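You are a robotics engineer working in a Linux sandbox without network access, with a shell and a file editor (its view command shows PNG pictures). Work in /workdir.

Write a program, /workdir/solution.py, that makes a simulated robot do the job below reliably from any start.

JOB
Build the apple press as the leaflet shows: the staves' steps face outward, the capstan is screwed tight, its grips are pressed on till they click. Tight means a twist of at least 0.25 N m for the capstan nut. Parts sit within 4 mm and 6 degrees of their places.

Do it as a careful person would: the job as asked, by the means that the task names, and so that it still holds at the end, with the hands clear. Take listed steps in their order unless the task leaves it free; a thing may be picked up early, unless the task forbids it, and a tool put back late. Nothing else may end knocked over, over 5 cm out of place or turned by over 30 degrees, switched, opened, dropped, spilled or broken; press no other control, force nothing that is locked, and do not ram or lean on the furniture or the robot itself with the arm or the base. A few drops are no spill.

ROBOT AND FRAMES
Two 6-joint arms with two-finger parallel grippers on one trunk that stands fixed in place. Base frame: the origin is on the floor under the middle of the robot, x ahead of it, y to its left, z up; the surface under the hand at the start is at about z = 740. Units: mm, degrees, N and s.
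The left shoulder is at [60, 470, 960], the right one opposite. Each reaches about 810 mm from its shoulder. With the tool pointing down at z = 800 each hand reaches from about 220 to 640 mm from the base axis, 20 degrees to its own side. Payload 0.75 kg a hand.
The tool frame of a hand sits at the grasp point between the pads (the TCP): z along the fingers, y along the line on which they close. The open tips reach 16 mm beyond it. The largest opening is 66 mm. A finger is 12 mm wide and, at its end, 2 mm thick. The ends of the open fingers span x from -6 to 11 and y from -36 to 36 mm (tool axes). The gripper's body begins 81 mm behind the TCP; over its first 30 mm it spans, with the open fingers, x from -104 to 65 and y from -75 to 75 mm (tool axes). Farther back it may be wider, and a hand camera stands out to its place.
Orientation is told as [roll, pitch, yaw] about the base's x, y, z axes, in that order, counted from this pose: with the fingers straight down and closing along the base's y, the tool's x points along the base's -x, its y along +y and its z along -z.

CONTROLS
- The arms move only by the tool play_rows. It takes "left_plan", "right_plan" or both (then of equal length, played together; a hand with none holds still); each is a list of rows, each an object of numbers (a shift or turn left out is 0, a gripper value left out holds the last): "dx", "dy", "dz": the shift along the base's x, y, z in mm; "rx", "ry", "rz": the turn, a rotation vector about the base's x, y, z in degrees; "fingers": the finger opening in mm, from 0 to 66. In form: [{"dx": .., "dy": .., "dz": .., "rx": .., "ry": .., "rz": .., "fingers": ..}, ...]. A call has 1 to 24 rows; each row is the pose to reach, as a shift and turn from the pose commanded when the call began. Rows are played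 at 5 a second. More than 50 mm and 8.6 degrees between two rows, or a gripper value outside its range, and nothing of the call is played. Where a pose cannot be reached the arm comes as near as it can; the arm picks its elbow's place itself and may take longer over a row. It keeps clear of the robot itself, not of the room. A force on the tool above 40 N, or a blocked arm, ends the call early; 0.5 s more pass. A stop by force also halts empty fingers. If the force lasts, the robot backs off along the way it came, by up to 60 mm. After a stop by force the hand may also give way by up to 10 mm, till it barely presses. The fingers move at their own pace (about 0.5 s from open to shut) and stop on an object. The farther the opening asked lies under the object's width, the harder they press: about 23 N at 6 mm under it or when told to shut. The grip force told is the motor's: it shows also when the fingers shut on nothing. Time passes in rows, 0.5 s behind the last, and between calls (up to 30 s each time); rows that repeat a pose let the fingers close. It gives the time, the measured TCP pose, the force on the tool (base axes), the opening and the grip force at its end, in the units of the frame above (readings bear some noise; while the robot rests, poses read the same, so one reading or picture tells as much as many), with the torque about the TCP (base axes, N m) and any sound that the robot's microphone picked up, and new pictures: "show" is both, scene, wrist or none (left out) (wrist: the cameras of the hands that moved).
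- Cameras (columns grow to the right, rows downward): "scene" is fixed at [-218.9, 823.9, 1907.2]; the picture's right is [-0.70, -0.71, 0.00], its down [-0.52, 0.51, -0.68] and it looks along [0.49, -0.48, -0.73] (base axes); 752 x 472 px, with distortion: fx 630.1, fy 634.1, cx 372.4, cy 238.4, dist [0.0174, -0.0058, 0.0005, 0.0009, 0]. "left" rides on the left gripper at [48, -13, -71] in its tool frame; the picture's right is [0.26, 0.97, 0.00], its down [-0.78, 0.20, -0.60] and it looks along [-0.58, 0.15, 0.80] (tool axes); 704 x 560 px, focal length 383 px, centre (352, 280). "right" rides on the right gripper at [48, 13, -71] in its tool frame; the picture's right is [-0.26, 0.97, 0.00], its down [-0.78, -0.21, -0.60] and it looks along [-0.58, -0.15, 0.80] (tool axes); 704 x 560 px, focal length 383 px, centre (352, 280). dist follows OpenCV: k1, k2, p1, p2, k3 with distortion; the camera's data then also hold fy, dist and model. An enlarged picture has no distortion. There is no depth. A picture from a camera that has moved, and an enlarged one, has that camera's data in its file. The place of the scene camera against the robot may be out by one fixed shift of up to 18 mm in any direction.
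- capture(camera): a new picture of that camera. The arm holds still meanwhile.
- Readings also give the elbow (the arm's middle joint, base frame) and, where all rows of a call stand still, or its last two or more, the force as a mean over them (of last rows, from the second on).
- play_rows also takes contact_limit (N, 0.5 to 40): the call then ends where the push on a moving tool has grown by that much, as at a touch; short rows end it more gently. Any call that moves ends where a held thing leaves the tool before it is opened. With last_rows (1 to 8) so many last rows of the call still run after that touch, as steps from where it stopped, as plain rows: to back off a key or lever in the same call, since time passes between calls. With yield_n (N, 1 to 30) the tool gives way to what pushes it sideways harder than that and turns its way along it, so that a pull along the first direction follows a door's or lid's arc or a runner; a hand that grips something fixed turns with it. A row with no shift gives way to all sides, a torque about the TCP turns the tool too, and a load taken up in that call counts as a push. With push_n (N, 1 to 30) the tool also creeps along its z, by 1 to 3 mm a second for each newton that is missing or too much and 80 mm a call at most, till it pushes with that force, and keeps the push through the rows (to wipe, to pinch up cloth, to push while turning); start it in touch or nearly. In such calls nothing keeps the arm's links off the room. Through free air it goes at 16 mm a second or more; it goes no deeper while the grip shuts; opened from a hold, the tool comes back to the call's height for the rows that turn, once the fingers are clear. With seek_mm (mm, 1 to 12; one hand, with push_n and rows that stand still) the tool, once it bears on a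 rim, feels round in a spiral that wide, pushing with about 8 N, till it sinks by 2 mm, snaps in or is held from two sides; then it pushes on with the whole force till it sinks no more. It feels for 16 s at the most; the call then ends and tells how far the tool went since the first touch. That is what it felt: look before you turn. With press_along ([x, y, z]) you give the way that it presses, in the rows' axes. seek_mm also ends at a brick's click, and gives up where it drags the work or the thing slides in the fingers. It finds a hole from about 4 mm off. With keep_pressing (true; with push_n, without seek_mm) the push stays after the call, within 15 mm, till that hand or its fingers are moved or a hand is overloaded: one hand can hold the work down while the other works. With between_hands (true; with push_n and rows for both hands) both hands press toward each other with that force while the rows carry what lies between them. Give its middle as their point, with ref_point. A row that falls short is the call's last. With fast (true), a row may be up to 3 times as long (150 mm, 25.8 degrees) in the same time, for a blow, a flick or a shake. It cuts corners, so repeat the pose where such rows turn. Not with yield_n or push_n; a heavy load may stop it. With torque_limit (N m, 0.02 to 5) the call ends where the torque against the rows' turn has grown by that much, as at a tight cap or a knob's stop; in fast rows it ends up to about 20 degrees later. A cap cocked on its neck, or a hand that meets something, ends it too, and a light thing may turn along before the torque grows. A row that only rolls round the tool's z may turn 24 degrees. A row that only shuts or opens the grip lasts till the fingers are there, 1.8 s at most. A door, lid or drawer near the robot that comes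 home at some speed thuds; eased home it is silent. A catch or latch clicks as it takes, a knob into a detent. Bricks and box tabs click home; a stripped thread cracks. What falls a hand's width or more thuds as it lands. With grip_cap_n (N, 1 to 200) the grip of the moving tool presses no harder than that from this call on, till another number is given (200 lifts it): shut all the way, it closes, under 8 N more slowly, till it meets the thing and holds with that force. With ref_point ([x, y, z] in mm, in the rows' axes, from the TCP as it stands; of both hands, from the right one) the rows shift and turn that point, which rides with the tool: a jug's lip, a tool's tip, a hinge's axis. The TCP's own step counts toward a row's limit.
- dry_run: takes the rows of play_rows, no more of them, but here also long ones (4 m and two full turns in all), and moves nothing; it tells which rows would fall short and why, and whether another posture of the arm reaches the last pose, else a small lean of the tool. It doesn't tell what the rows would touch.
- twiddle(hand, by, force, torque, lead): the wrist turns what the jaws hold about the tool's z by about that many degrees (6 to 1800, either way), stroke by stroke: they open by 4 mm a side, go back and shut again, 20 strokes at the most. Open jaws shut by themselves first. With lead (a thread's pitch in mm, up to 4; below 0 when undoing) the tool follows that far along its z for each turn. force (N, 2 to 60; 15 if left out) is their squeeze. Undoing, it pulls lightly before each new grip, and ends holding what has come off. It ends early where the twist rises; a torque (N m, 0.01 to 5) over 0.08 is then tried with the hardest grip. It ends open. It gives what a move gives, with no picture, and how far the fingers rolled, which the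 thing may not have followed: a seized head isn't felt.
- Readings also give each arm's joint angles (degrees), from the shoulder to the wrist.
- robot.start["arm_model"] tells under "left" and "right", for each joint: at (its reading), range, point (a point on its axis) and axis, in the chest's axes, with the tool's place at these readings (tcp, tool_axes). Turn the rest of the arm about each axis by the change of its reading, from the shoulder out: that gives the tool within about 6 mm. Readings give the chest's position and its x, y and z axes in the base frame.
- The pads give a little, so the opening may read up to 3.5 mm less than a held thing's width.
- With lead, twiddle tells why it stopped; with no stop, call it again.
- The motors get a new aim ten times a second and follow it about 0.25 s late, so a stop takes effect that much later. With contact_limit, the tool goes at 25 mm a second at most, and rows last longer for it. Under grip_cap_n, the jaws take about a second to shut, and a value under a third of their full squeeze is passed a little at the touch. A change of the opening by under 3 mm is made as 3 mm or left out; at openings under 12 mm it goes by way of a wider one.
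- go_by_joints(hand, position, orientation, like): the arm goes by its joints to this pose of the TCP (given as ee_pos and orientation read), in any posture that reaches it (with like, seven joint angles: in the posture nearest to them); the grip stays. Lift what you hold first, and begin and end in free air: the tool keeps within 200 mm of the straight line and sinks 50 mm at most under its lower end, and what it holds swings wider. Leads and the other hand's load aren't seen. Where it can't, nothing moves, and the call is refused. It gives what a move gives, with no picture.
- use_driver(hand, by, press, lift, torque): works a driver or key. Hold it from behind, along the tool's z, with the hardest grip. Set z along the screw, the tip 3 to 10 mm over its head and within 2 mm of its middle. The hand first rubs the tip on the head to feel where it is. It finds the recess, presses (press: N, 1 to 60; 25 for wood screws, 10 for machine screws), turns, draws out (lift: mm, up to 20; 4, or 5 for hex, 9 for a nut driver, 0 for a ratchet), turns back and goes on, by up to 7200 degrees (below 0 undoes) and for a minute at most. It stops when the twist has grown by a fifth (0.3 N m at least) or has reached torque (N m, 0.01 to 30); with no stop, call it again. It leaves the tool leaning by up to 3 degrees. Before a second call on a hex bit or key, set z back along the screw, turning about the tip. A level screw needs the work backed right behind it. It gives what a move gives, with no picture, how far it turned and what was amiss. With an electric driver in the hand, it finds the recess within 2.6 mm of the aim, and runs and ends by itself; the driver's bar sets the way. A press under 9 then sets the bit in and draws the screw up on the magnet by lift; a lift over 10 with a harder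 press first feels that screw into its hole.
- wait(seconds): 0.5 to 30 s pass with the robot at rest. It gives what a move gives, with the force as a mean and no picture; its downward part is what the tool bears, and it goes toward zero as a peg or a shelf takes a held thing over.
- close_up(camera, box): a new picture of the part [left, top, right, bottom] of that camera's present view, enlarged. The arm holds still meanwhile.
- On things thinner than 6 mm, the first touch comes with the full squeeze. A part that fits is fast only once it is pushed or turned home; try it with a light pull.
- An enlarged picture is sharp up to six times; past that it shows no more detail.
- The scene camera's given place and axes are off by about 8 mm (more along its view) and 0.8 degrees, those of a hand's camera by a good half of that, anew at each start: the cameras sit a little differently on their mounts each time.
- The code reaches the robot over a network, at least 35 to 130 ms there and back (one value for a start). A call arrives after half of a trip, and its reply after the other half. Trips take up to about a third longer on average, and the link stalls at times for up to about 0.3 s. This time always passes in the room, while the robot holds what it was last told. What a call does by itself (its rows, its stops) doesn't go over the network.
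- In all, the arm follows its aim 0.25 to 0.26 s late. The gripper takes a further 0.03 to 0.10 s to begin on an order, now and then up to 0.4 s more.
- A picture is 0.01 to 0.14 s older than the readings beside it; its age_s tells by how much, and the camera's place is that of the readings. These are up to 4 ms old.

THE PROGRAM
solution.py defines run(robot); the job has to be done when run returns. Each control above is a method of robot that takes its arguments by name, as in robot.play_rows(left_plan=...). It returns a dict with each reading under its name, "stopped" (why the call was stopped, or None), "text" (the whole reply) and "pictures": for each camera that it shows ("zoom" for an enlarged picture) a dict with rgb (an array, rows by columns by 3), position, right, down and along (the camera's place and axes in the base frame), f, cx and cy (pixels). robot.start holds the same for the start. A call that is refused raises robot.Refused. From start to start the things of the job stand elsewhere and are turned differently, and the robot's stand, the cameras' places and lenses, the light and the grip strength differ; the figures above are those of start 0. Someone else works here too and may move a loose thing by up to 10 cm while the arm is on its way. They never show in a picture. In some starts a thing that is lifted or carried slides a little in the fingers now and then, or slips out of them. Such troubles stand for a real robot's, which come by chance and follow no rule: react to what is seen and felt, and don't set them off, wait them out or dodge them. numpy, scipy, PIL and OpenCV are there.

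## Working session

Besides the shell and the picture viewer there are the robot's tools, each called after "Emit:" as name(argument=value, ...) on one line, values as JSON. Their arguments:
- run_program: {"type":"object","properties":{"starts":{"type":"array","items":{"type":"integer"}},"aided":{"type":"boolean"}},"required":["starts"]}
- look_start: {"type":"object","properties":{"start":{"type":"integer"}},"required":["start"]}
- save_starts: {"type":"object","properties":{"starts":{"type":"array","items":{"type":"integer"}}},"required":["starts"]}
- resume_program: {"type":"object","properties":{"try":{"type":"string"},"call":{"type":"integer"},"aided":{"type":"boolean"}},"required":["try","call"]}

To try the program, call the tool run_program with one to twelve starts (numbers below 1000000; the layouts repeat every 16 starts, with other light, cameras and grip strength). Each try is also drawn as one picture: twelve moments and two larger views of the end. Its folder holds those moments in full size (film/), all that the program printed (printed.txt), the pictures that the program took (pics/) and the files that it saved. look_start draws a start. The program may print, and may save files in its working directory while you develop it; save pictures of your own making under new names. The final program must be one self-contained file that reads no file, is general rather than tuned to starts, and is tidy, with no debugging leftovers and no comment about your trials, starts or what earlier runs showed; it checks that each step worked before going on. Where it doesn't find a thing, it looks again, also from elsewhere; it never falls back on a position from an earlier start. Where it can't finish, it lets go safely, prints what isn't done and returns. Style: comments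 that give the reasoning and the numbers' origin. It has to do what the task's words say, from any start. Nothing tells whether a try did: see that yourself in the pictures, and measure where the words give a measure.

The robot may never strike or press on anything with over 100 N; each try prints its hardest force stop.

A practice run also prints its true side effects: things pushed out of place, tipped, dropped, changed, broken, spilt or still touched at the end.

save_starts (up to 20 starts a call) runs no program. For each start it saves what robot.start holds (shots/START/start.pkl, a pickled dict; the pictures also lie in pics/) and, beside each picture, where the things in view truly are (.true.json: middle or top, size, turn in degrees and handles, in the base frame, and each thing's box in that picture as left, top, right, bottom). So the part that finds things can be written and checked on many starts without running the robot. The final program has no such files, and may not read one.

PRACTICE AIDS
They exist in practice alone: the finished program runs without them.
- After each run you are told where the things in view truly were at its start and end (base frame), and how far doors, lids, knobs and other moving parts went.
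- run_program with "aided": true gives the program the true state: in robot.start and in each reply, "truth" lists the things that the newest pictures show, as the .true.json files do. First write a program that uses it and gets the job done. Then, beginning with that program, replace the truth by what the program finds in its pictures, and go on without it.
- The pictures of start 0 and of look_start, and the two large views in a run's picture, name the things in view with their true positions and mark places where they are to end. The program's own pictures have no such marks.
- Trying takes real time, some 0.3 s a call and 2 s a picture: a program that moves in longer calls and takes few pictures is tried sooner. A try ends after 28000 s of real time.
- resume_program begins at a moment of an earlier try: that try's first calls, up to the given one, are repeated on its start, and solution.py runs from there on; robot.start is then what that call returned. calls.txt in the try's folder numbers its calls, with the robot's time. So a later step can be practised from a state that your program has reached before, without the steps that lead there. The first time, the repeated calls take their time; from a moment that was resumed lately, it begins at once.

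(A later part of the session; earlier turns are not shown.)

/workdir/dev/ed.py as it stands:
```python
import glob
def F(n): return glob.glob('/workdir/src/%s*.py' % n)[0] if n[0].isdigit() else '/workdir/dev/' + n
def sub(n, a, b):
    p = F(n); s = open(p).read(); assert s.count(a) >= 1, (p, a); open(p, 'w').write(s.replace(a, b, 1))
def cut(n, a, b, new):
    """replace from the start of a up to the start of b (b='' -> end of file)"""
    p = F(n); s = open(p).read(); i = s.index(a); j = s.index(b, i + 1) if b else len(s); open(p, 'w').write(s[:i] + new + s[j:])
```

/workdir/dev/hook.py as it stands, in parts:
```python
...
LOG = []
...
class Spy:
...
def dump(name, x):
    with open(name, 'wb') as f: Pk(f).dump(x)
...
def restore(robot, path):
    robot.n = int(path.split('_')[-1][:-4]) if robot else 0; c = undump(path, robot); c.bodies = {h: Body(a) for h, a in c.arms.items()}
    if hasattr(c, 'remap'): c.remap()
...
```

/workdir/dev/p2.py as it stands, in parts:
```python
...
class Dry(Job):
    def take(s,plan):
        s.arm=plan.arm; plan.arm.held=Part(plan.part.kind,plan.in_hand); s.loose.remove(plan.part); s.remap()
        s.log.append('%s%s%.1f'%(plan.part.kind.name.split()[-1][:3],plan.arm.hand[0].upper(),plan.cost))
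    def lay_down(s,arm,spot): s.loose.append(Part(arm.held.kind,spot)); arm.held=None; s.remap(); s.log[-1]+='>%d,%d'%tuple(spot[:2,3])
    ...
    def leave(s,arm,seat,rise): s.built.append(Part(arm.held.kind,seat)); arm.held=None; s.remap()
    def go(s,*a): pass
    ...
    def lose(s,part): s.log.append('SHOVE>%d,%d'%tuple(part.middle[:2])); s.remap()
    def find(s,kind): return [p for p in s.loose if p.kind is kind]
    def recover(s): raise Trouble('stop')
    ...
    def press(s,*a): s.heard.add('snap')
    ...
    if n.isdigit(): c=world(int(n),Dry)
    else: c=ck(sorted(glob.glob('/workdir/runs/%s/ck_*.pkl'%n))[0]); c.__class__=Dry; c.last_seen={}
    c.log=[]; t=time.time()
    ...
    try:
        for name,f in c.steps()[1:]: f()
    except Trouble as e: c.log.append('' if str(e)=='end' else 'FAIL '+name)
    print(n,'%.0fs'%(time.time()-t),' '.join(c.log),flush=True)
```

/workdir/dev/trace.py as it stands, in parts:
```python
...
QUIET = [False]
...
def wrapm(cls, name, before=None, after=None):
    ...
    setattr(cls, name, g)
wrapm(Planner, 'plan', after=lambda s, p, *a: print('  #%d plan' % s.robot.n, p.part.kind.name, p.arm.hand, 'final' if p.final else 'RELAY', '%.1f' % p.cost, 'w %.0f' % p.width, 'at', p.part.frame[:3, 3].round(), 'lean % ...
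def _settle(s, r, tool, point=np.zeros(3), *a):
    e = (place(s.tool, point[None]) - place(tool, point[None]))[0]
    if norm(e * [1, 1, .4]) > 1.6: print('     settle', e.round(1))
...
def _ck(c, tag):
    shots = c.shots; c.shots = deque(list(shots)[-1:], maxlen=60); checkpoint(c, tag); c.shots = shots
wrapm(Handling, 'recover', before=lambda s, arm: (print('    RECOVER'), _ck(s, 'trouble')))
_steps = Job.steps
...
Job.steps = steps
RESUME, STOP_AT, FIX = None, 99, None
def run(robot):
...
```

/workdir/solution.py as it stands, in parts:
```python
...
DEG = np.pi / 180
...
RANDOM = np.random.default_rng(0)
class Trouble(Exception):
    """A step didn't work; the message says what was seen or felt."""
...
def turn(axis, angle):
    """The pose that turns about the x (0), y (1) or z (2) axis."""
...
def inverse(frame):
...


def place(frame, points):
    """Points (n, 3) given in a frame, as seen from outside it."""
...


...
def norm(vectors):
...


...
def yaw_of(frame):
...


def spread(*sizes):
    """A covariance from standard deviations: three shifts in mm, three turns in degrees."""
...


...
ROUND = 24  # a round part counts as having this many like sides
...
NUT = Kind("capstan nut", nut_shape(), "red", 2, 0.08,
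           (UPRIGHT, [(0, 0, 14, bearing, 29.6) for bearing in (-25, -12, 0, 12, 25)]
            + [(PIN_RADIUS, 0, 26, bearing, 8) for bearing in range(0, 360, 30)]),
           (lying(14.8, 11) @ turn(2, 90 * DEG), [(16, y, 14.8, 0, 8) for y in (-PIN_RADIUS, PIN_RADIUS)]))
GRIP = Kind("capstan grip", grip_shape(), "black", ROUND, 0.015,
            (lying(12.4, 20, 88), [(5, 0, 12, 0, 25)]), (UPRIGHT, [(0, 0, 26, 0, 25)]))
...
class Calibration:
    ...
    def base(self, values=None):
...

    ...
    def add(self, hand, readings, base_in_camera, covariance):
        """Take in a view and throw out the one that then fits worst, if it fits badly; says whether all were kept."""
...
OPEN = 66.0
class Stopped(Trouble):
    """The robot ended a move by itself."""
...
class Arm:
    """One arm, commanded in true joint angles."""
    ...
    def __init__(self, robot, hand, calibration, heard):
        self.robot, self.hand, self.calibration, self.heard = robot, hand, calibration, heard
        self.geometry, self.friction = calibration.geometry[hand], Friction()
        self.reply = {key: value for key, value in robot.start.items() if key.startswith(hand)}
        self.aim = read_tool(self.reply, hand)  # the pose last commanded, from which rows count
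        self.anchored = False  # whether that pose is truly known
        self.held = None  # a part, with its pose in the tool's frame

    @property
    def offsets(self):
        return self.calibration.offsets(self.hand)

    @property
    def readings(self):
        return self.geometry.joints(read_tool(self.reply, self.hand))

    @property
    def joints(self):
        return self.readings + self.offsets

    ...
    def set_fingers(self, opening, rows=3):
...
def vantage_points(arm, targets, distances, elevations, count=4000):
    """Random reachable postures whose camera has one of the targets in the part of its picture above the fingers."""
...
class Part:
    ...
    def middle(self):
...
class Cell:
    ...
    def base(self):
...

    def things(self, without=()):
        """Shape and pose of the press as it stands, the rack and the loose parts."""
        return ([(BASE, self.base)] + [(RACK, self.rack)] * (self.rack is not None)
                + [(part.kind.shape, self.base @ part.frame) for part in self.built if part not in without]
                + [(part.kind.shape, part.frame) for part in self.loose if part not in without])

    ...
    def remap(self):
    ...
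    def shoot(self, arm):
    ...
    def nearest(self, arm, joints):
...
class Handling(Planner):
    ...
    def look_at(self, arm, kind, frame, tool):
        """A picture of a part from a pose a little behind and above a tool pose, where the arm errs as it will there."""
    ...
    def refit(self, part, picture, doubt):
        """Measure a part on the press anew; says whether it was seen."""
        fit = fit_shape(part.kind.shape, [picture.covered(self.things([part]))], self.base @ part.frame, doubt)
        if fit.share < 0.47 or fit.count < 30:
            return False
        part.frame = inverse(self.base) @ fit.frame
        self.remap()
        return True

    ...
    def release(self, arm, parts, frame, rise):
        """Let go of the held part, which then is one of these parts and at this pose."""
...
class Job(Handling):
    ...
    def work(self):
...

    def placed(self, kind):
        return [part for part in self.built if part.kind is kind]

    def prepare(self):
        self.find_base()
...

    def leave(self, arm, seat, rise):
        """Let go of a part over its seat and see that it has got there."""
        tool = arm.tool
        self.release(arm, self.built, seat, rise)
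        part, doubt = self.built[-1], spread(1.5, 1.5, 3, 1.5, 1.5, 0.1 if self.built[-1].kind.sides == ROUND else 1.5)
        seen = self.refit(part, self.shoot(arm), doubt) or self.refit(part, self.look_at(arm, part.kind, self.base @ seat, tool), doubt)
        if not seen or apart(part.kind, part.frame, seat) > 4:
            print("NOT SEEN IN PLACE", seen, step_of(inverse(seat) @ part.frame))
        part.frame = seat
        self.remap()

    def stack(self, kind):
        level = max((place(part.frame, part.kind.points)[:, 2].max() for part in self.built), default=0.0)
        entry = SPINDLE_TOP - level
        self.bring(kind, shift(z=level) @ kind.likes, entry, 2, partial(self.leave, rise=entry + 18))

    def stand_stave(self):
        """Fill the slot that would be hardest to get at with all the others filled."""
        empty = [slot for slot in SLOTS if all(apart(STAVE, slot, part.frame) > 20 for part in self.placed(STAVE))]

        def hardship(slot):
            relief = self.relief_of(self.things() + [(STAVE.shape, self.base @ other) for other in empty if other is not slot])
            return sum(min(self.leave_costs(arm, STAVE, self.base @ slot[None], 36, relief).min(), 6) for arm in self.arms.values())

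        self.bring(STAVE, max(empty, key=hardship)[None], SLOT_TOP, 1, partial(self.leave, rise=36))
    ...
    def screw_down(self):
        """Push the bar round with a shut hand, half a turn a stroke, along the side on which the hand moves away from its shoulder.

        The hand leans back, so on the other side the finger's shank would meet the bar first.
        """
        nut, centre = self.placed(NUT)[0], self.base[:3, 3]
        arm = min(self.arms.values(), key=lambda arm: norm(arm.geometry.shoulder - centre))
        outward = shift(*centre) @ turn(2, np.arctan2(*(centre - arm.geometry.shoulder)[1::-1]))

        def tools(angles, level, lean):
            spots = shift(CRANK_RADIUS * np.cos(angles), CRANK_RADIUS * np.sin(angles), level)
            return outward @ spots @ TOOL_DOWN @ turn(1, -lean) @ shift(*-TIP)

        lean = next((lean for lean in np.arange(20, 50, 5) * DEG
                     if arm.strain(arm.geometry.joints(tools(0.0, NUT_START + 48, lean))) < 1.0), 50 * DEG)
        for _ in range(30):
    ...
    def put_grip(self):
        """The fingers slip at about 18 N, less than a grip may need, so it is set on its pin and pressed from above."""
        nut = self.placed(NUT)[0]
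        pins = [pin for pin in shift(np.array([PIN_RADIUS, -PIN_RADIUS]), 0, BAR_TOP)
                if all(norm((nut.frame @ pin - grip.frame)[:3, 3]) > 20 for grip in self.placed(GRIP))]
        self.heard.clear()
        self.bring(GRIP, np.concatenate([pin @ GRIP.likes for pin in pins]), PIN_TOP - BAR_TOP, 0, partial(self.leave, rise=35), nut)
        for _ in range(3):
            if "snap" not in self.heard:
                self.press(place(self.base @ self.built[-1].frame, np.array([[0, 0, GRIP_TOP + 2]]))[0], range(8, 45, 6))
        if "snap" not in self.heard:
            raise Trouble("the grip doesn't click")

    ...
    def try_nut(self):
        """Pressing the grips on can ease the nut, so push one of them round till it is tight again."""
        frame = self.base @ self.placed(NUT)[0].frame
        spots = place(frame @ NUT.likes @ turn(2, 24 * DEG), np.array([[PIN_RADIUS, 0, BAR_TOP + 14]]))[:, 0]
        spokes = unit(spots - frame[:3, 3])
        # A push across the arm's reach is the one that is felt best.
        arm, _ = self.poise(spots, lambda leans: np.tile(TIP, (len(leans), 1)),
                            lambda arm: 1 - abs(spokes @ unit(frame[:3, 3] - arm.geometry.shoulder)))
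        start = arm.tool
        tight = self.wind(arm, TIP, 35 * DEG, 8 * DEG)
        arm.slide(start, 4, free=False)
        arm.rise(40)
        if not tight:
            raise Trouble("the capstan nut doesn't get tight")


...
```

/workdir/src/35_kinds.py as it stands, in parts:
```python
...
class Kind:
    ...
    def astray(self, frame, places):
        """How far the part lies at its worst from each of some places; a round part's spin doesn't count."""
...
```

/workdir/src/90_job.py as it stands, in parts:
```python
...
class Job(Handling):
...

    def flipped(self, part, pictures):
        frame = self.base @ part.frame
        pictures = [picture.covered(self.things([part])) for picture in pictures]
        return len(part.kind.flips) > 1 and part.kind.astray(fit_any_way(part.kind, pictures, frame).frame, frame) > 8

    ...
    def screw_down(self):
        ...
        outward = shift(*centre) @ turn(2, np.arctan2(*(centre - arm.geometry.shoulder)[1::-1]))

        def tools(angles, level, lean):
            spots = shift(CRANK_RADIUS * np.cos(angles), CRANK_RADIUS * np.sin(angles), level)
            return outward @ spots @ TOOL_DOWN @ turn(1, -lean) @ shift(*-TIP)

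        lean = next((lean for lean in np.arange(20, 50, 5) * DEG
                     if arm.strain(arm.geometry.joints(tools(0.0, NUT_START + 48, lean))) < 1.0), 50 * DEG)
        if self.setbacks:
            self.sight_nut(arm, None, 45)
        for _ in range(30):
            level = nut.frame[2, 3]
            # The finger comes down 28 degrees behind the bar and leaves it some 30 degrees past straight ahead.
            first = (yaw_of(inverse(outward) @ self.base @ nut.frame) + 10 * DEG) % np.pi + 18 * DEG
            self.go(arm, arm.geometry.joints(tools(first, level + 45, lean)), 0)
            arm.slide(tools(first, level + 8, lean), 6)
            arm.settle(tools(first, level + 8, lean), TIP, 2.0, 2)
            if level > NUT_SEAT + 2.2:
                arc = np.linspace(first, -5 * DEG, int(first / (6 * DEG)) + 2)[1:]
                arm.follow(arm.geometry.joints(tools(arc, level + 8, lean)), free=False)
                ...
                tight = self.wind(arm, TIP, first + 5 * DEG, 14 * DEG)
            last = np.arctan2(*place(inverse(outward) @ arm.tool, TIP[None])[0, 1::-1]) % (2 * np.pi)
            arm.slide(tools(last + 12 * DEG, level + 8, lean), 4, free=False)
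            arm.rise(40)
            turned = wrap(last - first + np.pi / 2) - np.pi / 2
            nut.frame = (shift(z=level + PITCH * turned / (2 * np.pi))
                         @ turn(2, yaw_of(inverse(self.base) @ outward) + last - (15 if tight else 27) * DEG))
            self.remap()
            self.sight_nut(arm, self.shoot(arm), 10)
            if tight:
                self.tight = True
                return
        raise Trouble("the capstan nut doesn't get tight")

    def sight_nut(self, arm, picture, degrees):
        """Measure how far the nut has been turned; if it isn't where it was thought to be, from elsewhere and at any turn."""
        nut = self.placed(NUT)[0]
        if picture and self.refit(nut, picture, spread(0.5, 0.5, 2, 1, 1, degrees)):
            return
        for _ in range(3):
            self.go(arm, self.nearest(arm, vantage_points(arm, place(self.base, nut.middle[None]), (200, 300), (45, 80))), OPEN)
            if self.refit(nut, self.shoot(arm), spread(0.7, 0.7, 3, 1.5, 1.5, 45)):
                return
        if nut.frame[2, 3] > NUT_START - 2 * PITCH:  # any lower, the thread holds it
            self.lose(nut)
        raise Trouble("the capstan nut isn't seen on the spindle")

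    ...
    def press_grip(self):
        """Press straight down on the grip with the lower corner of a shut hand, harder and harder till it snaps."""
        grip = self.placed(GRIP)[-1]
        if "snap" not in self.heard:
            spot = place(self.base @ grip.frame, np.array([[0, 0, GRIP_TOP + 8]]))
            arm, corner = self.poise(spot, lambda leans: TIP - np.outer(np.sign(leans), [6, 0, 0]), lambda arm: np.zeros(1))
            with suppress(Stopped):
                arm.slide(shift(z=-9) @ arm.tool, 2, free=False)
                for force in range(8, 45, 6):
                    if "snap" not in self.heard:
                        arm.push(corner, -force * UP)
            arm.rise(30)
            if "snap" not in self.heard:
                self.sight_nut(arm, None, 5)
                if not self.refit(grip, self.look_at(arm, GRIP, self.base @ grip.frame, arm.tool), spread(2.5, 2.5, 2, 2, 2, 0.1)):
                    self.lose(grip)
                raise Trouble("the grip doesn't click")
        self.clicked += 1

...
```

```bash
cd /workdir; cat > /tmp/e.py <<'E'
from ed import *
cut('90','    def leave(self, arm, seat, rise):','    def flipped(','''    def leave(self, arm, seat, rise):
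        """Let go of a part over its seat and see that it has got there, the right way round."""
        tool, kind = arm.tool, arm.held.kind
        try:
            self.release(arm, self.built, seat, rise)
            part, pictures = self.built[-1], [self.shoot(arm)]
            doubt = spread(1.5, 1.5, 3, 1.5, 1.5, 0.1 if kind.sides == ROUND else 5 if kind is NUT else 1.5)
            while not self.refit(part, pictures[-1], doubt) or self.flipped(part, pictures):
                if len(pictures) == 3:
                    raise Trouble(f"the {kind.name} isn't seen in its place")
                pictures.append(self.look_at(arm, kind, self.base @ seat, tool))
            if kind is NUT:  # it may sit at any turn
                seat = seat @ turn(2, yaw_of(inverse(seat) @ part.frame))
            # A grip rests a little higher till it is pressed on.
            if kind.astray(part.frame, seat) > (7 if kind is GRIP else 4):
                raise Trouble(f"the {kind.name} doesn't sit in its place")
            part.frame = seat
            self.remap()
        except Trouble:
            if not arm.held:
                self.lose(self.built[-1])
            raise

''')
sub('90','''        nut = self.placed(NUT)[0]
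        if picture and self.refit(nut, picture, spread(0.5, 0.5, 2, 1, 1, degrees)):
            return
        for _ in range(3):
            self.go(arm, self.nearest(arm, vantage_points(arm, place(self.base, nut.middle[None]), (200, 300), (45, 80))), OPEN)
            if self.refit(nut, self.shoot(arm), spread(0.7, 0.7, 3, 1.5, 1.5, 45)):
                return
''','''        nut = self.placed(NUT)[0]
        if picture and self.refit(nut, picture, spread(0.5, 0.5, 2, 1, 1, 10)):
            return
        for _ in range(3):
            self.go(arm, self.nearest(arm, vantage_points(arm, place(self.base, nut.middle[None]), (200, 300), (45, 80))), OPEN)
            if self.refit(nut, self.shoot(arm), spread(0.7, 0.7, 3, 1.5, 1.5, 45)):
                return
''')
sub('90','def sight_nut(self, arm, picture, degrees):','def sight_nut(self, arm, picture=None):')
sub('90','self.sight_nut(arm, self.shoot(arm), 10)','self.sight_nut(arm, self.shoot(arm))')
sub('90','self.sight_nut(arm, None, 45)','self.sight_nut(arm)')
sub('90','self.sight_nut(arm, None, 5)','self.sight_nut(arm)')
sub('90','''        frame = self.base @ self.placed(NUT)[0].frame
        spots = place(''','''        if self.setbacks:
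            self.sight_nut(self.nearer_arm)
        frame = self.base @ self.placed(NUT)[0].frame
        spots = place(''')
sub('90','''        nut, centre = self.placed(NUT)[0], self.base[:3, 3]
        arm = min(self.arms.values(), key=lambda arm: norm(arm.geometry.shoulder - centre))
''','''        nut, centre, arm = self.placed(NUT)[0], self.base[:3, 3], self.nearer_arm
''')
sub('90','''    def placed(self, kind):
        return [part for part in self.built if part.kind is kind]
''','''    @property
    def nearer_arm(self):
        return min(self.arms.values(), key=lambda arm: norm(arm.geometry.shoulder - self.base[:3, 3]))
''')
sub('70','''    def things(self, without=()):''','''    def placed(self, kind):
        return [part for part in self.built if part.kind is kind]

    def things(self, without=()):''')
sub('80','''        part.frame = inverse(self.base) @ fit.frame
        self.remap()
        return True''','''        change = inverse(self.base) @ fit.frame @ inverse(part.frame)
        for moved in [part] + self.placed(GRIP) * (part.kind is NUT):  # the grips ride on the nut
            moved.frame = change @ moved.frame
        self.remap()
        return True''')
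# ---- trace
cut('trace.py',"wrapm(Planner, 'plan'","def _settle","""def _plan(s, p, *a):
    if p is None: print('  #%d plan NONE' % s.robot.n); return
    print('  #%d plan' % s.robot.n, p.part.kind.name, p.arm.hand, 'final' if p.final else 'RELAY>%s %s' % (p.goal[:2, 3].round(), p.goal[2, :3].round(1)), '%.1f' % p.cost, 'w %.0f' % p.width, 'at', p.part.frame[:3, 3].round(), 'lean %.0f/%.0f' % (np.arccos(-p.tool[2, 2]) / DEG, np.arccos(-(p.goal @ inverse(p.in_hand))[2, 2]) / DEG))
wrapm(Handling, 'take', before=_plan)
wrapm(Planner, 'plan_shove', after=lambda s, p, part: print('  #%d SHOVE' % s.robot.n, part.kind.name, part.middle.round(), p and (p.arm.hand, round(p.cost, 1), p.travel[:2, 3].round(), 'stave' if p.grasp else 'hand')))
wrapm(Cell, 'search', before=lambda s, k, r: (print('  #%d SEARCH' % s.robot.n, k.name, r, s.last_seen.get(k, np.zeros(1)).round()), QUIET.__setitem__(0, True)), after=lambda s, r, k, *a: (print('  #%d SEARCHED' % s.robot.n, r, r and s.loose[-1].frame[:3, 3].round(1), r and s.loose[-1].frame[2, :3].round(2), 'cpu %.0f' % time.process_time()), QUIET.__setitem__(0, False)))
CASES = [0]
def _pin(s, r, kind, spot, pictures):
    CASES[0] += 1
    if CASES[0] < 14:
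        shots = s.shots; s.shots = deque(list(shots)[-min(len(pictures), 14):], maxlen=60); dump('case_%04d_%d.pkl' % (s.robot.n, CASES[0]), (s, kind, spot, r)); s.shots = shots
wrapm(Cell, 'pin_down', after=_pin)
_plaus = plausibility
def plausibility(kind, clues, relief, fit):
    m = _plaus(kind, clues, relief, fit)
    if m > .25: print('     plaus %.2f  %.2f/%d' % (m, fit.share, fit.count), len(clues), fit.frame[:3, 3].round(), fit.frame[2, :3].round(2))
    return m
""")
cut('trace.py',"wrapm(Handling, 'recover'","RESUME, STOP_AT","""wrapm(Handling, 'recover', before=lambda s: s.todo() and _ck(s, 'trouble'))
_todo = Job.todo
def todo(s):
    steps = _todo(s)
    def one(name, f):
        def g():
            print('== #%d t=%.0f cpu=%.0f %s (%d)' % (s.robot.n, s.robot.time, time.process_time(), name, len(steps))); QUIET[0] = s.rack is None
            if len(steps) <= STOP_AT: raise KeyboardInterrupt
            f(); _ck(s, '')
        return g
    return [(n, one(n, f)) for n, f in steps]
Job.todo = todo
# ---- injected drops: DROPS[kind name] = list of ('rise'|'carry'|'over', ...) used up one per take
DROPS = {}
def _drop(arm, when):
    q = DROPS.get(arm.held.kind.name) if arm.held else None
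    if q and q[0] == when:
        q.pop(0); print('  #%d INJECTED DROP' % arm.robot.n, when, (arm.tool @ arm.held.frame)[:3, 3].round()); arm.set_fingers(OPEN if arm.gap > 25 else arm.gap + 25); raise Stopped('injected drop')
    if q and q[0] is None and when == 'over': q.pop(0)
wrapm(Handling, 'take', after=lambda s, r, p: _drop(p.arm, 'rise'))
wrapm(Handling, 'sight_support', before=lambda s, arm, *a: _drop(arm, 'over'))
_travel = Arm.travel
def travel(s, corners, *a):
    q = DROPS.get(s.held.kind.name) if s.held else None
    if q and q[0] == 'carry':
        _travel(s, corners[:-1] + [corners[-1] + ((corners[-2] if len(corners) > 1 else s.joints) - corners[-1]) * RANDOM.uniform(.3, .7)], *a); _drop(s, 'carry')
    _travel(s, corners, *a)
Arm.travel = travel
""")
cut('trace.py',"RESUME, STOP_AT",'',"""RESUME, STOP_AT, FIX = None, -1, None
def run(robot):
    robot = Spy(robot)
    c = restore(robot, RESUME) if RESUME else Job(robot)
    if FIX: c = FIX(c)
    try: c.work()
    except KeyboardInterrupt: pass
    except Exception: traceback.print_exc(); _ck(c, 'crash')
    import resource
    dump('log.pkl', LOG); print(' ' * 2100); print('END left', len(c.todo()), 'calls', robot.n, 'cpu %.0f' % time.process_time(), 'MB', resource.getrusage(0).ru_maxrss // 1024)
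""")
sub('p2.py',"        for name,f in c.steps()[1:]: f()","        while 1: name,f=c.todo()[0]; f()")
sub('p2.py',"c.last_seen={}","c.last_seen={}; c.within_reach=c.tight=c.tried=False; c.clicked=0")
sub('p2.py',"def find(s,kind)","def find(s,kind,every=0)")
sub('p2.py',"s.remap()\n    def press(s,*a): s.heard.add('snap')","s.remap(); s.tight=True\n    def press_grip(s): s.clicked+=1")
sub('p2.py',"'FAIL '+name","'FAIL '+name+str(e)")
E
dev/x /tmp/e.py; cat dev/build.py; dev/x p2.py 1
: > dev/r.py; python3 dev/build.py dev/hook.py dev/trace.py dev/r.py; python3 -m pyflakes solution.py 2>/dev/null | head
```

```text
"""python3 dev/build.py [extra.py ...] -> solution.py (src/*.py + extras); also importable: from build import L"""
import glob,sys,os
def text(extra=()):
    return ''.join(open(f).read() for f in sorted(glob.glob('/workdir/src/*.py'))+list(extra))
if __name__=='__main__':
    open('/workdir/solution.py','w').write(text(sys.argv[1:]))
1 14s plaR2.5 boaR2.3 bloL1.1 bloR1.4 colR3.7 staL1.3 staL3.7>316,-98 staR1.1 staL0.8 staL0.7 staL1.5 staL0.9 staL1.8 staL2.0 hooL1.7 nutR1.2 griR1.2 griR3.3 
```

Emit:
run_program(starts=[38,40,41,42,43,44,45,47], aided=true)

```text
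start 38: the program ran to its end; ended at 1936 s after 784 calls; force stops 0; side effects: none; picture: runs/038_start38/film.png
truly, at the start (base frame, mm): strainer plate middle [341.0, -224.0, 747.0], turned 20.0 degrees; pressing board middle [488.0, -385.0, 754.0], turned 179.0 degrees; spacer block middle [494.0, -255.0, 753.0], turned -107.0 degrees; spacer block middle [356.0, -1.0, 753.0], turned -84.0 degrees; thrust collar middle [645.0, -301.0, 744.0], turned 62.0 degrees; stave middle [296.0, 240.0, 798.0], turned -90.0 degrees; stave middle [296.0, 160.0, 798.0], turned -90.0 degrees; stave middle [342.0, 240.0, 798.0], turned -90.0 degrees; stave middle [342.0, 160.0, 798.0], turned -90.0 degrees; stave middle [388.0, 240.0, 798.0], turned -90.0 degrees; stave middle [388.0, 160.0, 798.0], turned -90.0 degrees; stave middle [434.0, 240.0, 798.0], turned -90.0 degrees; stave middle [434.0, 160.0, 798.0], turned -90.0 degrees; basket hoop middle [542.0, 311.0, 748.0], turned 176.0 degrees; capstan nut middle [601.0, -168.0, 757.0], turned 62.0 degrees; capstan grip middle [722.0, -253.0, 753.0], turned 148.0 degrees
truly, at the end (base frame, mm): pressing board middle [485.0, -50.0, 820.0], turned 128.0 degrees; spacer block middle [485.0, -51.0, 847.0], turned -122.0 degrees; spacer block middle [485.0, -50.0, 873.0], turned -25.0 degrees; thrust collar middle [485.0, -51.0, 890.0], turned 92.0 degrees; stave middle [551.0, -50.0, 845.0], turned 90.0 degrees; stave middle [419.0, -50.0, 844.0], turned -90.0 degrees; stave middle [531.0, -4.0, 845.0], turned 135.0 degrees; stave middle [531.0, -97.0, 845.0], turned 45.0 degrees; stave middle [485.0, -115.0, 845.0], turned 0.0 degrees; stave middle [438.0, -96.0, 844.0], turned -45.0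 degrees; basket hoop middle [484.0, -50.0, 889.0], turned -180.0 degrees; capstan nut middle [485.0, -50.0, 912.0], turned -1.0 degrees; capstan grip middle [545.0, -51.0, 934.0], turned 139.0 degrees
-0. -14.] [7.3, 6.3, 14.0] [539.4 -39.  956. ] set()
  #755 play_rows None ['heard: snap']
     push [ -0.  -0. -20.] [7.9, 7.1, 13.4] [538.8 -40.  954.7] {'snap'}
checkpoint 756 
== #756 t=1879 cpu=117 try the nut with the grips on (1)
     push [0. 0. 0.] [-12.2, -12.8, -5.3] [429.7 -66.8 929.1] {'snap'}
    #780 wind True
checkpoint 782 
The press is built.
                                                                                                                                                                                                                                                                                                                                                                                                                                                                                                                                                                                                                                                                                                                                                                                                                                                                                                                                                                                                                                                                                                                                                                                                                                                                                                                                                                                                                                                                                                                                                                                                                                                                                                                                                                                                                                                                                                           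                                                                                                                                                                                                                                                                         
END left 0 calls 784 cpu 118 MB 476

start 40: the program ran to its end; ended at 1932 s after 756 calls; force stops 0; side effects: none; picture: runs/038_start40/film.png
truly, at the start (base frame, mm): strainer plate middle [374.0, -238.0, 747.0], turned 117.0 degrees; pressing board middle [405.0, -445.0, 754.0], turned -90.0 degrees; spacer block middle [565.0, -256.0, 753.0], turned -136.0 degrees; spacer block middle [315.0, -415.0, 753.0], turned 178.0 degrees; thrust collar middle [601.0, -467.0, 744.0], turned -158.0 degrees; stave middle [346.0, 190.0, 798.0], turned -90.0 degrees; stave middle [346.0, 110.0, 798.0], turned -90.0 degrees; stave middle [392.0, 190.0, 798.0], turned -90.0 degrees; stave middle [392.0, 110.0, 798.0], turned -90.0 degrees; stave middle [438.0, 190.0, 798.0], turned -90.0 degrees; stave middle [438.0, 110.0, 798.0], turned -90.0 degrees; stave middle [484.0, 190.0, 798.0], turned -90.0 degrees; stave middle [484.0, 110.0, 798.0], turned -90.0 degrees; basket hoop middle [606.0, 271.0, 748.0], turned 8.0 degrees; capstan nut middle [652.0, -575.0, 757.0], turned -41.0 degrees; capstan grip middle [641.0, -168.0, 753.0], turned 164.0 degrees
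truly, at the end (base frame, mm): pressing board middle [535.0, -101.0, 820.0], turned 62.0 degrees; spacer block middle [534.0, -100.0, 873.0], turned -151.0 degrees; spacer block middle [534.0, -100.0, 847.0], turned -1.0 degrees; thrust collar middle [534.0, -101.0, 890.0], turned -79.0 degrees; stave middle [581.0, -54.0, 844.0], turned 135.0 degrees; stave middle [535.0, -34.0, 844.0], turned -180.0 degrees; stave middle [581.0, -147.0, 845.0], turned 45.0 degrees; stave middle [469.0, -100.0, 845.0], turned -90.0 degrees; stave middle [600.0, -101.0, 845.0], turned 90.0 degrees; stave middle [534.0, -166.0, 845.0], turned 0.0 degrees; stave middle [488.0, -147.0, 844.0], turned -45.0 degrees; stave middle [488.0, -54.0, 844.0], turned -135.0 degrees; basket hoop middle [534.0, -99.0, 889.0], turned 0.0 degrees; capstan nut middle [535.0, -100.0, 912.0], turned -8.0 degrees; capstan grip middle [594.0, -108.0, 934.0], turned -157.0 degrees; capstan grip middle [476.0, -92.0, 934.0], turned -97.0 degrees
0. -20.] [0.0, 0.8, 12.3] [600.7 -88.8 954.6] set()
  #741 play_rows None ['heard: snap']
     push [ -0.  -0. -26.] [14.3, 10.7, 19.7] [600.4 -89.7 954.5] {'snap'}
checkpoint 742 
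== #742 t=1896 cpu=125 try the nut with the grips on (1)
     push [0. 0. 0.] [3.0, 3.0, -0.4] [ 486.9 -101.   924.3] {'snap'}
    #752 wind True
checkpoint 754 
The press is built.
                                                                                                                                                                                                                                                                                                                                                                                                                                                                                                                                                                                                                                                                                                                                                                                                                                                                                                                                                                                                                                                                                                                                                                                                                                                                                                                                                                                                                                                                                                                                                                                                                                                                                                                                                                                                                                                                                                                                                                                                                                                                                                                                                                                    
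END left 0 calls 756 cpu 125 MB 468

start 41: the program ran to its end; ended at 2274 s after 874 calls; force stops 0; side effects: none; picture: runs/038_start41/film.png
truly, at the start (base frame, mm): strainer plate middle [455.0, 15.0, 747.0], turned -7.0 degrees; pressing board middle [439.0, -134.0, 754.0], turned -88.0 degrees; spacer block middle [392.0, 141.0, 753.0], turned 124.0 degrees; spacer block middle [640.0, -328.0, 753.0], turned 13.0 degrees; thrust collar middle [334.0, -172.0, 744.0], turned 130.0 degrees; stave middle [346.0, 490.0, 798.0], turned -90.0 degrees; stave middle [346.0, 410.0, 798.0], turned -90.0 degrees; stave middle [392.0, 490.0, 798.0], turned -90.0 degrees; stave middle [392.0, 410.0, 798.0], turned -90.0 degrees; stave middle [438.0, 490.0, 798.0], turned -90.0 degrees; stave middle [438.0, 410.0, 798.0], turned -90.0 degrees; stave middle [484.0, 490.0, 798.0], turned -90.0 degrees; stave middle [484.0, 410.0, 798.0], turned -90.0 degrees; basket hoop middle [692.0, 503.0, 748.0], turned -8.0 degrees; capstan nut middle [670.0, 83.0, 757.0], turned 86.0 degrees; capstan grip middle [653.0, -215.0, 753.0], turned -35.0 degrees
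truly, at the end (base frame, mm): strainer plate middle [535.0, 201.0, 799.0], turned -91.0 degrees; pressing board middle [535.0, 199.0, 820.0], turned 17.0 degrees; spacer block middle [535.0, 201.0, 847.0], turned 45.0 degrees; spacer block middle [536.0, 200.0, 873.0], turned 88.0 degrees; thrust collar middle [536.0, 200.0, 890.0], turned 114.0 degrees; stave middle [488.0, 247.0, 844.0], turned -135.0 degrees; stave middle [581.0, 246.0, 844.0], turned 135.0 degrees; stave middle [535.0, 134.0, 845.0], turned 0.0 degrees; stave middle [535.0, 265.0, 844.0], turned -180.0 degrees; stave middle [582.0, 153.0, 845.0], turned 45.0 degrees; stave middle [601.0, 200.0, 844.0], turned 90.0 degrees; stave middle [489.0, 153.0, 844.0], turned -45.0 degrees; stave middle [469.0, 200.0, 844.0], turned -90.0 degrees; basket hoop middle [535.0, 201.0, 889.0], turned -45.0 degrees; capstan nut middle [659.0, 65.0, 757.0], turned 136.0 degrees; capstan grip middle [653.0, -215.0, 753.0], turned -35.0 degrees
250 cpu=213 put the capstan nut on the spindle (5)
  #872 SHOVE capstan nut [663.  64. 756.] None
Trying to put the capstan nut on the spindle: no hand can get at the capstan nut.
checkpoint 872 trouble
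Not done: put the capstan nut on the spindle; screw the capstan nut tight; put a grip on the capstan; put a grip on the capstan; try the nut with the grips on.
                                                                                                                                                                                                                                                                                                                                                                                                                                                                                                                                                                                                                                                                                                                                                                                                                                                                                                                                                                                                                                                                                                                                                                                                                                                                                                                                                                                                                                                                                                                                                                                                                                                                                                                                                                                                                                                                                                                                                                                                                                                                                                                                                                                    
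END left 5 calls 874 cpu 214 MB 533

start 42: the program ran to its end; ended at 1823 s after 748 calls; force stops 0; side effects: none; picture: runs/038_start42/film.png
truly, at the start (base frame, mm): strainer plate middle [304.0, 30.0, 747.0], turned 115.0 degrees; pressing board middle [399.0, -333.0, 754.0], turned -174.0 degrees; spacer block middle [410.0, -123.0, 753.0], turned 16.0 degrees; spacer block middle [333.0, -219.0, 753.0], turned -103.0 degrees; thrust collar middle [576.0, 11.0, 744.0], turned -82.0 degrees; stave middle [296.0, 440.0, 798.0], turned -90.0 degrees; stave middle [296.0, 360.0, 798.0], turned -90.0 degrees; stave middle [342.0, 440.0, 798.0], turned -90.0 degrees; stave middle [342.0, 360.0, 798.0], turned -90.0 degrees; stave middle [388.0, 440.0, 798.0], turned -90.0 degrees; stave middle [388.0, 360.0, 798.0], turned -90.0 degrees; stave middle [434.0, 440.0, 798.0], turned -90.0 degrees; stave middle [434.0, 360.0, 798.0], turned -90.0 degrees; basket hoop middle [575.0, 326.0, 748.0], turned -25.0 degrees; capstan nut middle [563.0, -100.0, 757.0], turned -93.0 degrees; capstan grip middle [502.0, -370.0, 753.0], turned -140.0 degrees
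truly, at the end (base frame, mm): strainer plate middle [485.0, 150.0, 799.0], turned 160.0 degrees; pressing board middle [486.0, 150.0, 820.0], turned 146.0 degrees; spacer block middle [485.0, 150.0, 847.0], turned 17.0 degrees; spacer block middle [484.0, 150.0, 873.0], turned -32.0 degrees; thrust collar middle [485.0, 150.0, 890.0], turned 142.0 degrees; stave middle [485.0, 85.0, 845.0], turned 0.0 degrees; stave middle [419.0, 149.0, 844.0], turned -90.0 degrees; stave middle [532.0, 104.0, 845.0], turned 45.0 degrees; stave middle [439.0, 196.0, 844.0], turned -135.0 degrees; stave middle [485.0, 216.0, 844.0], turned -180.0 degrees; stave middle [532.0, 197.0, 844.0], turned 135.0 degrees; stave middle [551.0, 150.0, 844.0], turned 90.0 degrees; basket hoop middle [484.0, 151.0, 889.0], turned -45.0 degrees; capstan nut middle [485.0, 150.0, 912.0], turned -159.0 degrees; capstan grip middle [429.0, 128.0, 934.0], turned -98.0 degrees; capstan grip middle [541.0, 171.0, 934.0], turned 120.0 degrees
  -0. -26.] [-2.2, 2.1, 15.1] [539.8 173.6 955.9] set()
  #732 play_rows None ['heard: snap']
     push [ -0.  -0. -32.] [4.8, -3.3, 22.0] [540.1 173.9 955.2] {'snap'}
checkpoint 733 
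== #733 t=1778 cpu=94 try the nut with the grips on (1)
     push [0. 0. 0.] [-3.8, -4.0, -1.8] [441.5 114.9 929.6] {'snap'}
    #744 wind True
checkpoint 746 
The press is built.
                                                                                                                                                                                                                                                                                                                                                                                                                                                                                                                                                                                                                                                                                                                                                                                                                                                                                                                                                                                                                                                                                                                                                                                                                                                                                                                                                                                                                                                                                                                                                                                                                                                                                                                                                                                                                                                                                                                                                                                                                                                                                                                                                                                    
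END left 0 calls 748 cpu 94 MB 513

start 43: the program ran to its end; ended at 2267 s after 862 calls; force stops 0; side effects: none; picture: runs/038_start43/film.png
truly, at the start (base frame, mm): strainer plate middle [352.0, -260.0, 747.0], turned 155.0 degrees; pressing board middle [723.0, -356.0, 754.0], turned 15.0 degrees; spacer block middle [317.0, 140.0, 753.0], turned -127.0 degrees; spacer block middle [358.0, -7.0, 753.0], turned -91.0 degrees; thrust collar middle [638.0, 48.0, 744.0], turned -61.0 degrees; stave middle [296.0, 390.0, 798.0], turned -90.0 degrees; stave middle [296.0, 310.0, 798.0], turned -90.0 degrees; stave middle [342.0, 390.0, 798.0], turned -90.0 degrees; stave middle [342.0, 310.0, 798.0], turned -90.0 degrees; stave middle [388.0, 390.0, 798.0], turned -90.0 degrees; stave middle [388.0, 310.0, 798.0], turned -90.0 degrees; stave middle [434.0, 390.0, 798.0], turned -90.0 degrees; stave middle [434.0, 310.0, 798.0], turned -90.0 degrees; basket hoop middle [691.0, 357.0, 748.0], turned -126.0 degrees; capstan nut middle [562.0, -90.0, 757.0], turned 166.0 degrees; capstan grip middle [485.0, -346.0, 753.0], turned 138.0 degrees
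truly, at the end (base frame, mm): pressing board middle [485.0, 99.0, 820.0], turned -154.0 degrees; spacer block middle [484.0, 101.0, 873.0], turned -172.0 degrees; thrust collar middle [485.0, 101.0, 890.0], turned -56.0 degrees; stave middle [438.0, 52.0, 845.0], turned -45.0 degrees; stave middle [420.0, 100.0, 845.0], turned -90.0 degrees; stave middle [485.0, 34.0, 844.0], turned 0.0 degrees; stave middle [534.0, 51.0, 845.0], turned 45.0 degrees; stave middle [440.0, 144.0, 845.0], turned -135.0 degrees; stave middle [485.0, 163.0, 845.0], turned -180.0 degrees; stave middle [531.0, 146.0, 845.0], turned 135.0 degrees; stave middle [551.0, 100.0, 844.0], turned 90.0 degrees; basket hoop middle [488.0, 93.0, 889.0], turned 180.0 degrees; capstan nut middle [485.0, 100.0, 912.0], turned 37.0 degrees; capstan grip middle [437.0, 64.0, 934.0], turned -178.0 degrees; capstan grip middle [533.0, 136.0, 934.0], turned 119.0 degrees
0. -20.] [4.9, -3.4, 15.3] [525.8 139.  954.6] set()
  #843 play_rows None ['heard: snap']
     push [ -0.  -0. -26.] [7.5, -5.1, 18.5] [524.6 140.4 953.9] {'snap'}
checkpoint 844 
== #844 t=2214 cpu=143 try the nut with the grips on (1)
     push [0. 0. 0.] [-11.1, -9.0, -6.5] [442.8  49.3 926.9] {'snap'}
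    #857 wind True
checkpoint 859 
The press is built.
                                                                                                                                                                                                                                                                                                                                                                                                                                                                                                                                                                                                                                                                                                                                                                                                                                                                                                                                                                                                                                                                                                                                                                                                                                                                                                                                                                                                                                                                                                                                                                                                                                                                                                                                                                                                                                                                                                                                                                                                                                                                                                                                                                                    
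END left 0 calls 862 cpu 144 MB 568

start 44: the program ran to its end; ended at 1916 s after 732 calls; force stops 0; side effects: none; picture: runs/038_start44/film.png
truly, at the start (base frame, mm): strainer plate middle [382.0, -19.0, 747.0], turned -15.0 degrees; pressing board middle [373.0, -376.0, 754.0], turned -60.0 degrees; spacer block middle [668.0, 208.0, 753.0], turned 93.0 degrees; spacer block middle [576.0, -346.0, 753.0], turned 86.0 degrees; thrust collar middle [604.0, -433.0, 744.0], turned -25.0 degrees; stave middle [346.0, 340.0, 798.0], turned -90.0 degrees; stave middle [346.0, 260.0, 798.0], turned -90.0 degrees; stave middle [392.0, 340.0, 798.0], turned -90.0 degrees; stave middle [392.0, 260.0, 798.0], turned -90.0 degrees; stave middle [438.0, 340.0, 798.0], turned -90.0 degrees; stave middle [438.0, 260.0, 798.0], turned -90.0 degrees; stave middle [484.0, 340.0, 798.0], turned -90.0 degrees; stave middle [484.0, 260.0, 798.0], turned -90.0 degrees; basket hoop middle [606.0, 409.0, 748.0], turned 126.0 degrees; capstan nut middle [594.0, -219.0, 757.0], turned 109.0 degrees; capstan grip middle [489.0, -238.0, 753.0], turned 106.0 degrees
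truly, at the end (base frame, mm): pressing board middle [535.0, 50.0, 820.0], turned -166.0 degrees; spacer block middle [535.0, 51.0, 847.0], turned 49.0 degrees; spacer block middle [535.0, 51.0, 873.0], turned 28.0 degrees; thrust collar middle [535.0, 51.0, 890.0], turned -24.0 degrees; stave middle [490.0, 4.0, 845.0], turned -45.0 degrees; stave middle [468.0, 51.0, 845.0], turned -90.0 degrees; stave middle [600.0, 50.0, 845.0], turned 90.0 degrees; stave middle [488.0, 97.0, 844.0], turned -135.0 degrees; stave middle [535.0, 116.0, 844.0], turned -180.0 degrees; stave middle [535.0, -13.0, 845.0], turned 0.0 degrees; stave middle [582.0, 97.0, 845.0], turned 135.0 degrees; stave middle [579.0, 5.0, 845.0], turned 45.0 degrees; basket hoop middle [532.0, 56.0, 889.0], turned 45.0 degrees; capstan nut middle [535.0, 50.0, 912.0], turned -23.0 degrees; capstan grip middle [480.0, 73.0, 934.0], turned -175.0 degrees; capstan grip middle [590.0, 27.0, 934.0], turned -128.0 degrees
 -0. -14.] [2.4, -3.2, 9.3] [591.6  35.5 956.6] set()
  #716 play_rows None ['heard: snap']
     push [ -0.  -0. -20.] [8.2, -7.2, 13.9] [590.9  36.5 955.6] {'snap'}
checkpoint 717 
== #717 t=1870 cpu=108 try the nut with the grips on (1)
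     push [0. 0. 0.] [-1.8, -3.7, -1.7] [476.1  62.1 925.6] {'snap'}
    #727 wind True
checkpoint 729 
The press is built.
                                                                                                                                                                                                                                                                                                                                                                                                                                                                                                                                                                                                                                                                                                                                                                                                                                                                                                                                                                                                                                                                                                                                                                                                                                                                                                                                                                                                                                                                                                                                                                                                                                                                                                                                                                                                                                                                                                                                                                                                                                                                                                                                                                                    
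END left 0 calls 732 cpu 109 MB 547

start 45: the program ran to its end; ended at 2387 s after 933 calls; force stops 0; side effects: none; picture: runs/038_start45/film.png
truly, at the start (base frame, mm): strainer plate middle [452.0, -312.0, 747.0], turned -14.0 degrees; pressing board middle [505.0, -507.0, 754.0], turned 129.0 degrees; spacer block middle [361.0, -515.0, 753.0], turned 84.0 degrees; spacer block middle [319.0, 14.0, 753.0], turned -20.0 degrees; thrust collar middle [601.0, -141.0, 744.0], turned 111.0 degrees; stave middle [296.0, 240.0, 798.0], turned -90.0 degrees; stave middle [296.0, 160.0, 798.0], turned -90.0 degrees; stave middle [342.0, 240.0, 798.0], turned -90.0 degrees; stave middle [342.0, 160.0, 798.0], turned -90.0 degrees; stave middle [388.0, 240.0, 798.0], turned -90.0 degrees; stave middle [388.0, 160.0, 798.0], turned -90.0 degrees; stave middle [434.0, 240.0, 798.0], turned -90.0 degrees; stave middle [434.0, 160.0, 798.0], turned -90.0 degrees; basket hoop middle [622.0, 325.0, 748.0], turned -53.0 degrees; capstan nut middle [599.0, -312.0, 757.0], turned -122.0 degrees; capstan grip middle [734.0, -320.0, 753.0], turned 65.0 degrees
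truly, at the end (base frame, mm): pressing board middle [485.0, -49.0, 820.0], turned -111.0 degrees; spacer block middle [485.0, -50.0, 847.0], turned -21.0 degrees; spacer block middle [485.0, -50.0, 873.0], turned 25.0 degrees; thrust collar middle [486.0, -50.0, 890.0], turned 134.0 degrees; stave middle [484.0, 16.0, 844.0], turned -180.0 degrees; stave middle [420.0, -50.0, 845.0], turned -90.0 degrees; stave middle [532.0, -3.0, 845.0], turned 135.0 degrees; stave middle [551.0, -50.0, 844.0], turned 90.0 degrees; stave middle [438.0, -3.0, 845.0], turned -135.0 degrees; stave middle [531.0, -97.0, 845.0], turned 45.0 degrees; stave middle [485.0, -116.0, 845.0], turned 0.0 degrees; stave middle [439.0, -96.0, 844.0], turned -45.0 degrees; basket hoop middle [485.0, -49.0, 889.0], turned -45.0 degrees; capstan nut middle [485.0, -50.0, 912.0], turned -160.0 degrees; capstan grip middle [429.0, -71.0, 934.0], turned 53.0 degrees; capstan grip middle [541.0, -29.0, 934.0], turned -88.0 degrees
 [-0. -0. -8.] [-2.8, -2.9, 3.9] [538.3 -21.8 955.6] set()
  #916 play_rows None ['heard: snap']
     push [ -0.  -0. -14.] [3.4, 2.2, 7.2] [537.6 -22.5 954.8] {'snap'}
checkpoint 917 
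== #917 t=2349 cpu=180 try the nut with the grips on (1)
     push [0. 0. 0.] [5.6, 4.5, 1.4] [436.2 -85.5 924.8] {'snap'}
    #929 wind True
checkpoint 931 
The press is built.
                                                                                                                                                                                                                                                                                                                                                                                                                                                                                                                                                                                                                                                                                                                                                                                                                                                                                                                                                                                                                                                                                                                                                                                                                                                                                                                                                                                                                                                                                                                                                                                                                                                                                                                                                                                                                                                                                                                                                                                                                                                                                                                                                                                    
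END left 0 calls 933 cpu 180 MB 531

start 47: the program ran to its end; ended at 1575 s after 566 calls; force stops 0; side effects: none; picture: runs/038_start47/film.png
truly, at the start (base frame, mm): strainer plate middle [387.0, 144.0, 747.0], turned -79.0 degrees; pressing board middle [396.0, -118.0, 754.0], turned -69.0 degrees; spacer block middle [543.0, -65.0, 753.0], turned -133.0 degrees; spacer block middle [434.0, -360.0, 753.0], turned -155.0 degrees; thrust collar middle [644.0, -51.0, 744.0], turned 81.0 degrees; stave middle [346.0, 390.0, 798.0], turned -90.0 degrees; stave middle [346.0, 310.0, 798.0], turned -90.0 degrees; stave middle [392.0, 390.0, 798.0], turned -90.0 degrees; stave middle [392.0, 310.0, 798.0], turned -90.0 degrees; stave middle [438.0, 390.0, 798.0], turned -90.0 degrees; stave middle [438.0, 310.0, 798.0], turned -90.0 degrees; stave middle [484.0, 390.0, 798.0], turned -90.0 degrees; stave middle [484.0, 310.0, 798.0], turned -90.0 degrees; basket hoop middle [660.0, 455.0, 748.0], turned 94.0 degrees; capstan nut middle [584.0, -325.0, 757.0], turned 117.0 degrees; capstan grip middle [441.0, -236.0, 753.0], turned 122.0 degrees
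truly, at the end (base frame, mm): stave middle [536.0, 166.0, 844.0], turned 180.0 degrees; stave middle [601.0, 100.0, 844.0], turned 91.0 degrees; stave middle [469.0, 100.0, 844.0], turned -90.0 degrees; stave middle [504.0, 626.0, 745.0], turned 22.0 degrees; stave middle [581.0, 147.0, 844.0], turned 135.0 degrees; stave middle [488.0, 147.0, 844.0], turned -135.0 degrees; basket hoop middle [660.0, 455.0, 748.0], turned 94.0 degrees; capstan nut middle [584.0, -325.0, 757.0], turned 117.0 degrees; capstan grip middle [441.0, -236.0, 753.0], turned 122.0 degrees; capstan grip middle [587.0, -209.0, 753.0], turned 77.0 degrees
 stave in a slot (7)
  #564 SHOVE stave [494. 634. 743.] None
Trying to stand a stave in a slot: no hand can get at the stave.
checkpoint 564 trouble
Not done: stand a stave in a slot; put the hoop on the staves; put the capstan nut on the spindle; screw the capstan nut tight; put a grip on the capstan; put a grip on the capstan; try the nut with the grips on.
                                                                                                                                                                                                                                                                                                                                                                                                                                                                                                                                                                                                                                                                                                                                                                                                                                                                                                                                                                                                                                                                                                                                                                                                                                                                                                                                                                                                                                                    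                                                                                                                                                                                                                                                                                                                                                                                                                                                                                                                                                                                                                                                                                                                                
END left 7 calls 566 cpu 189 MB 605
```

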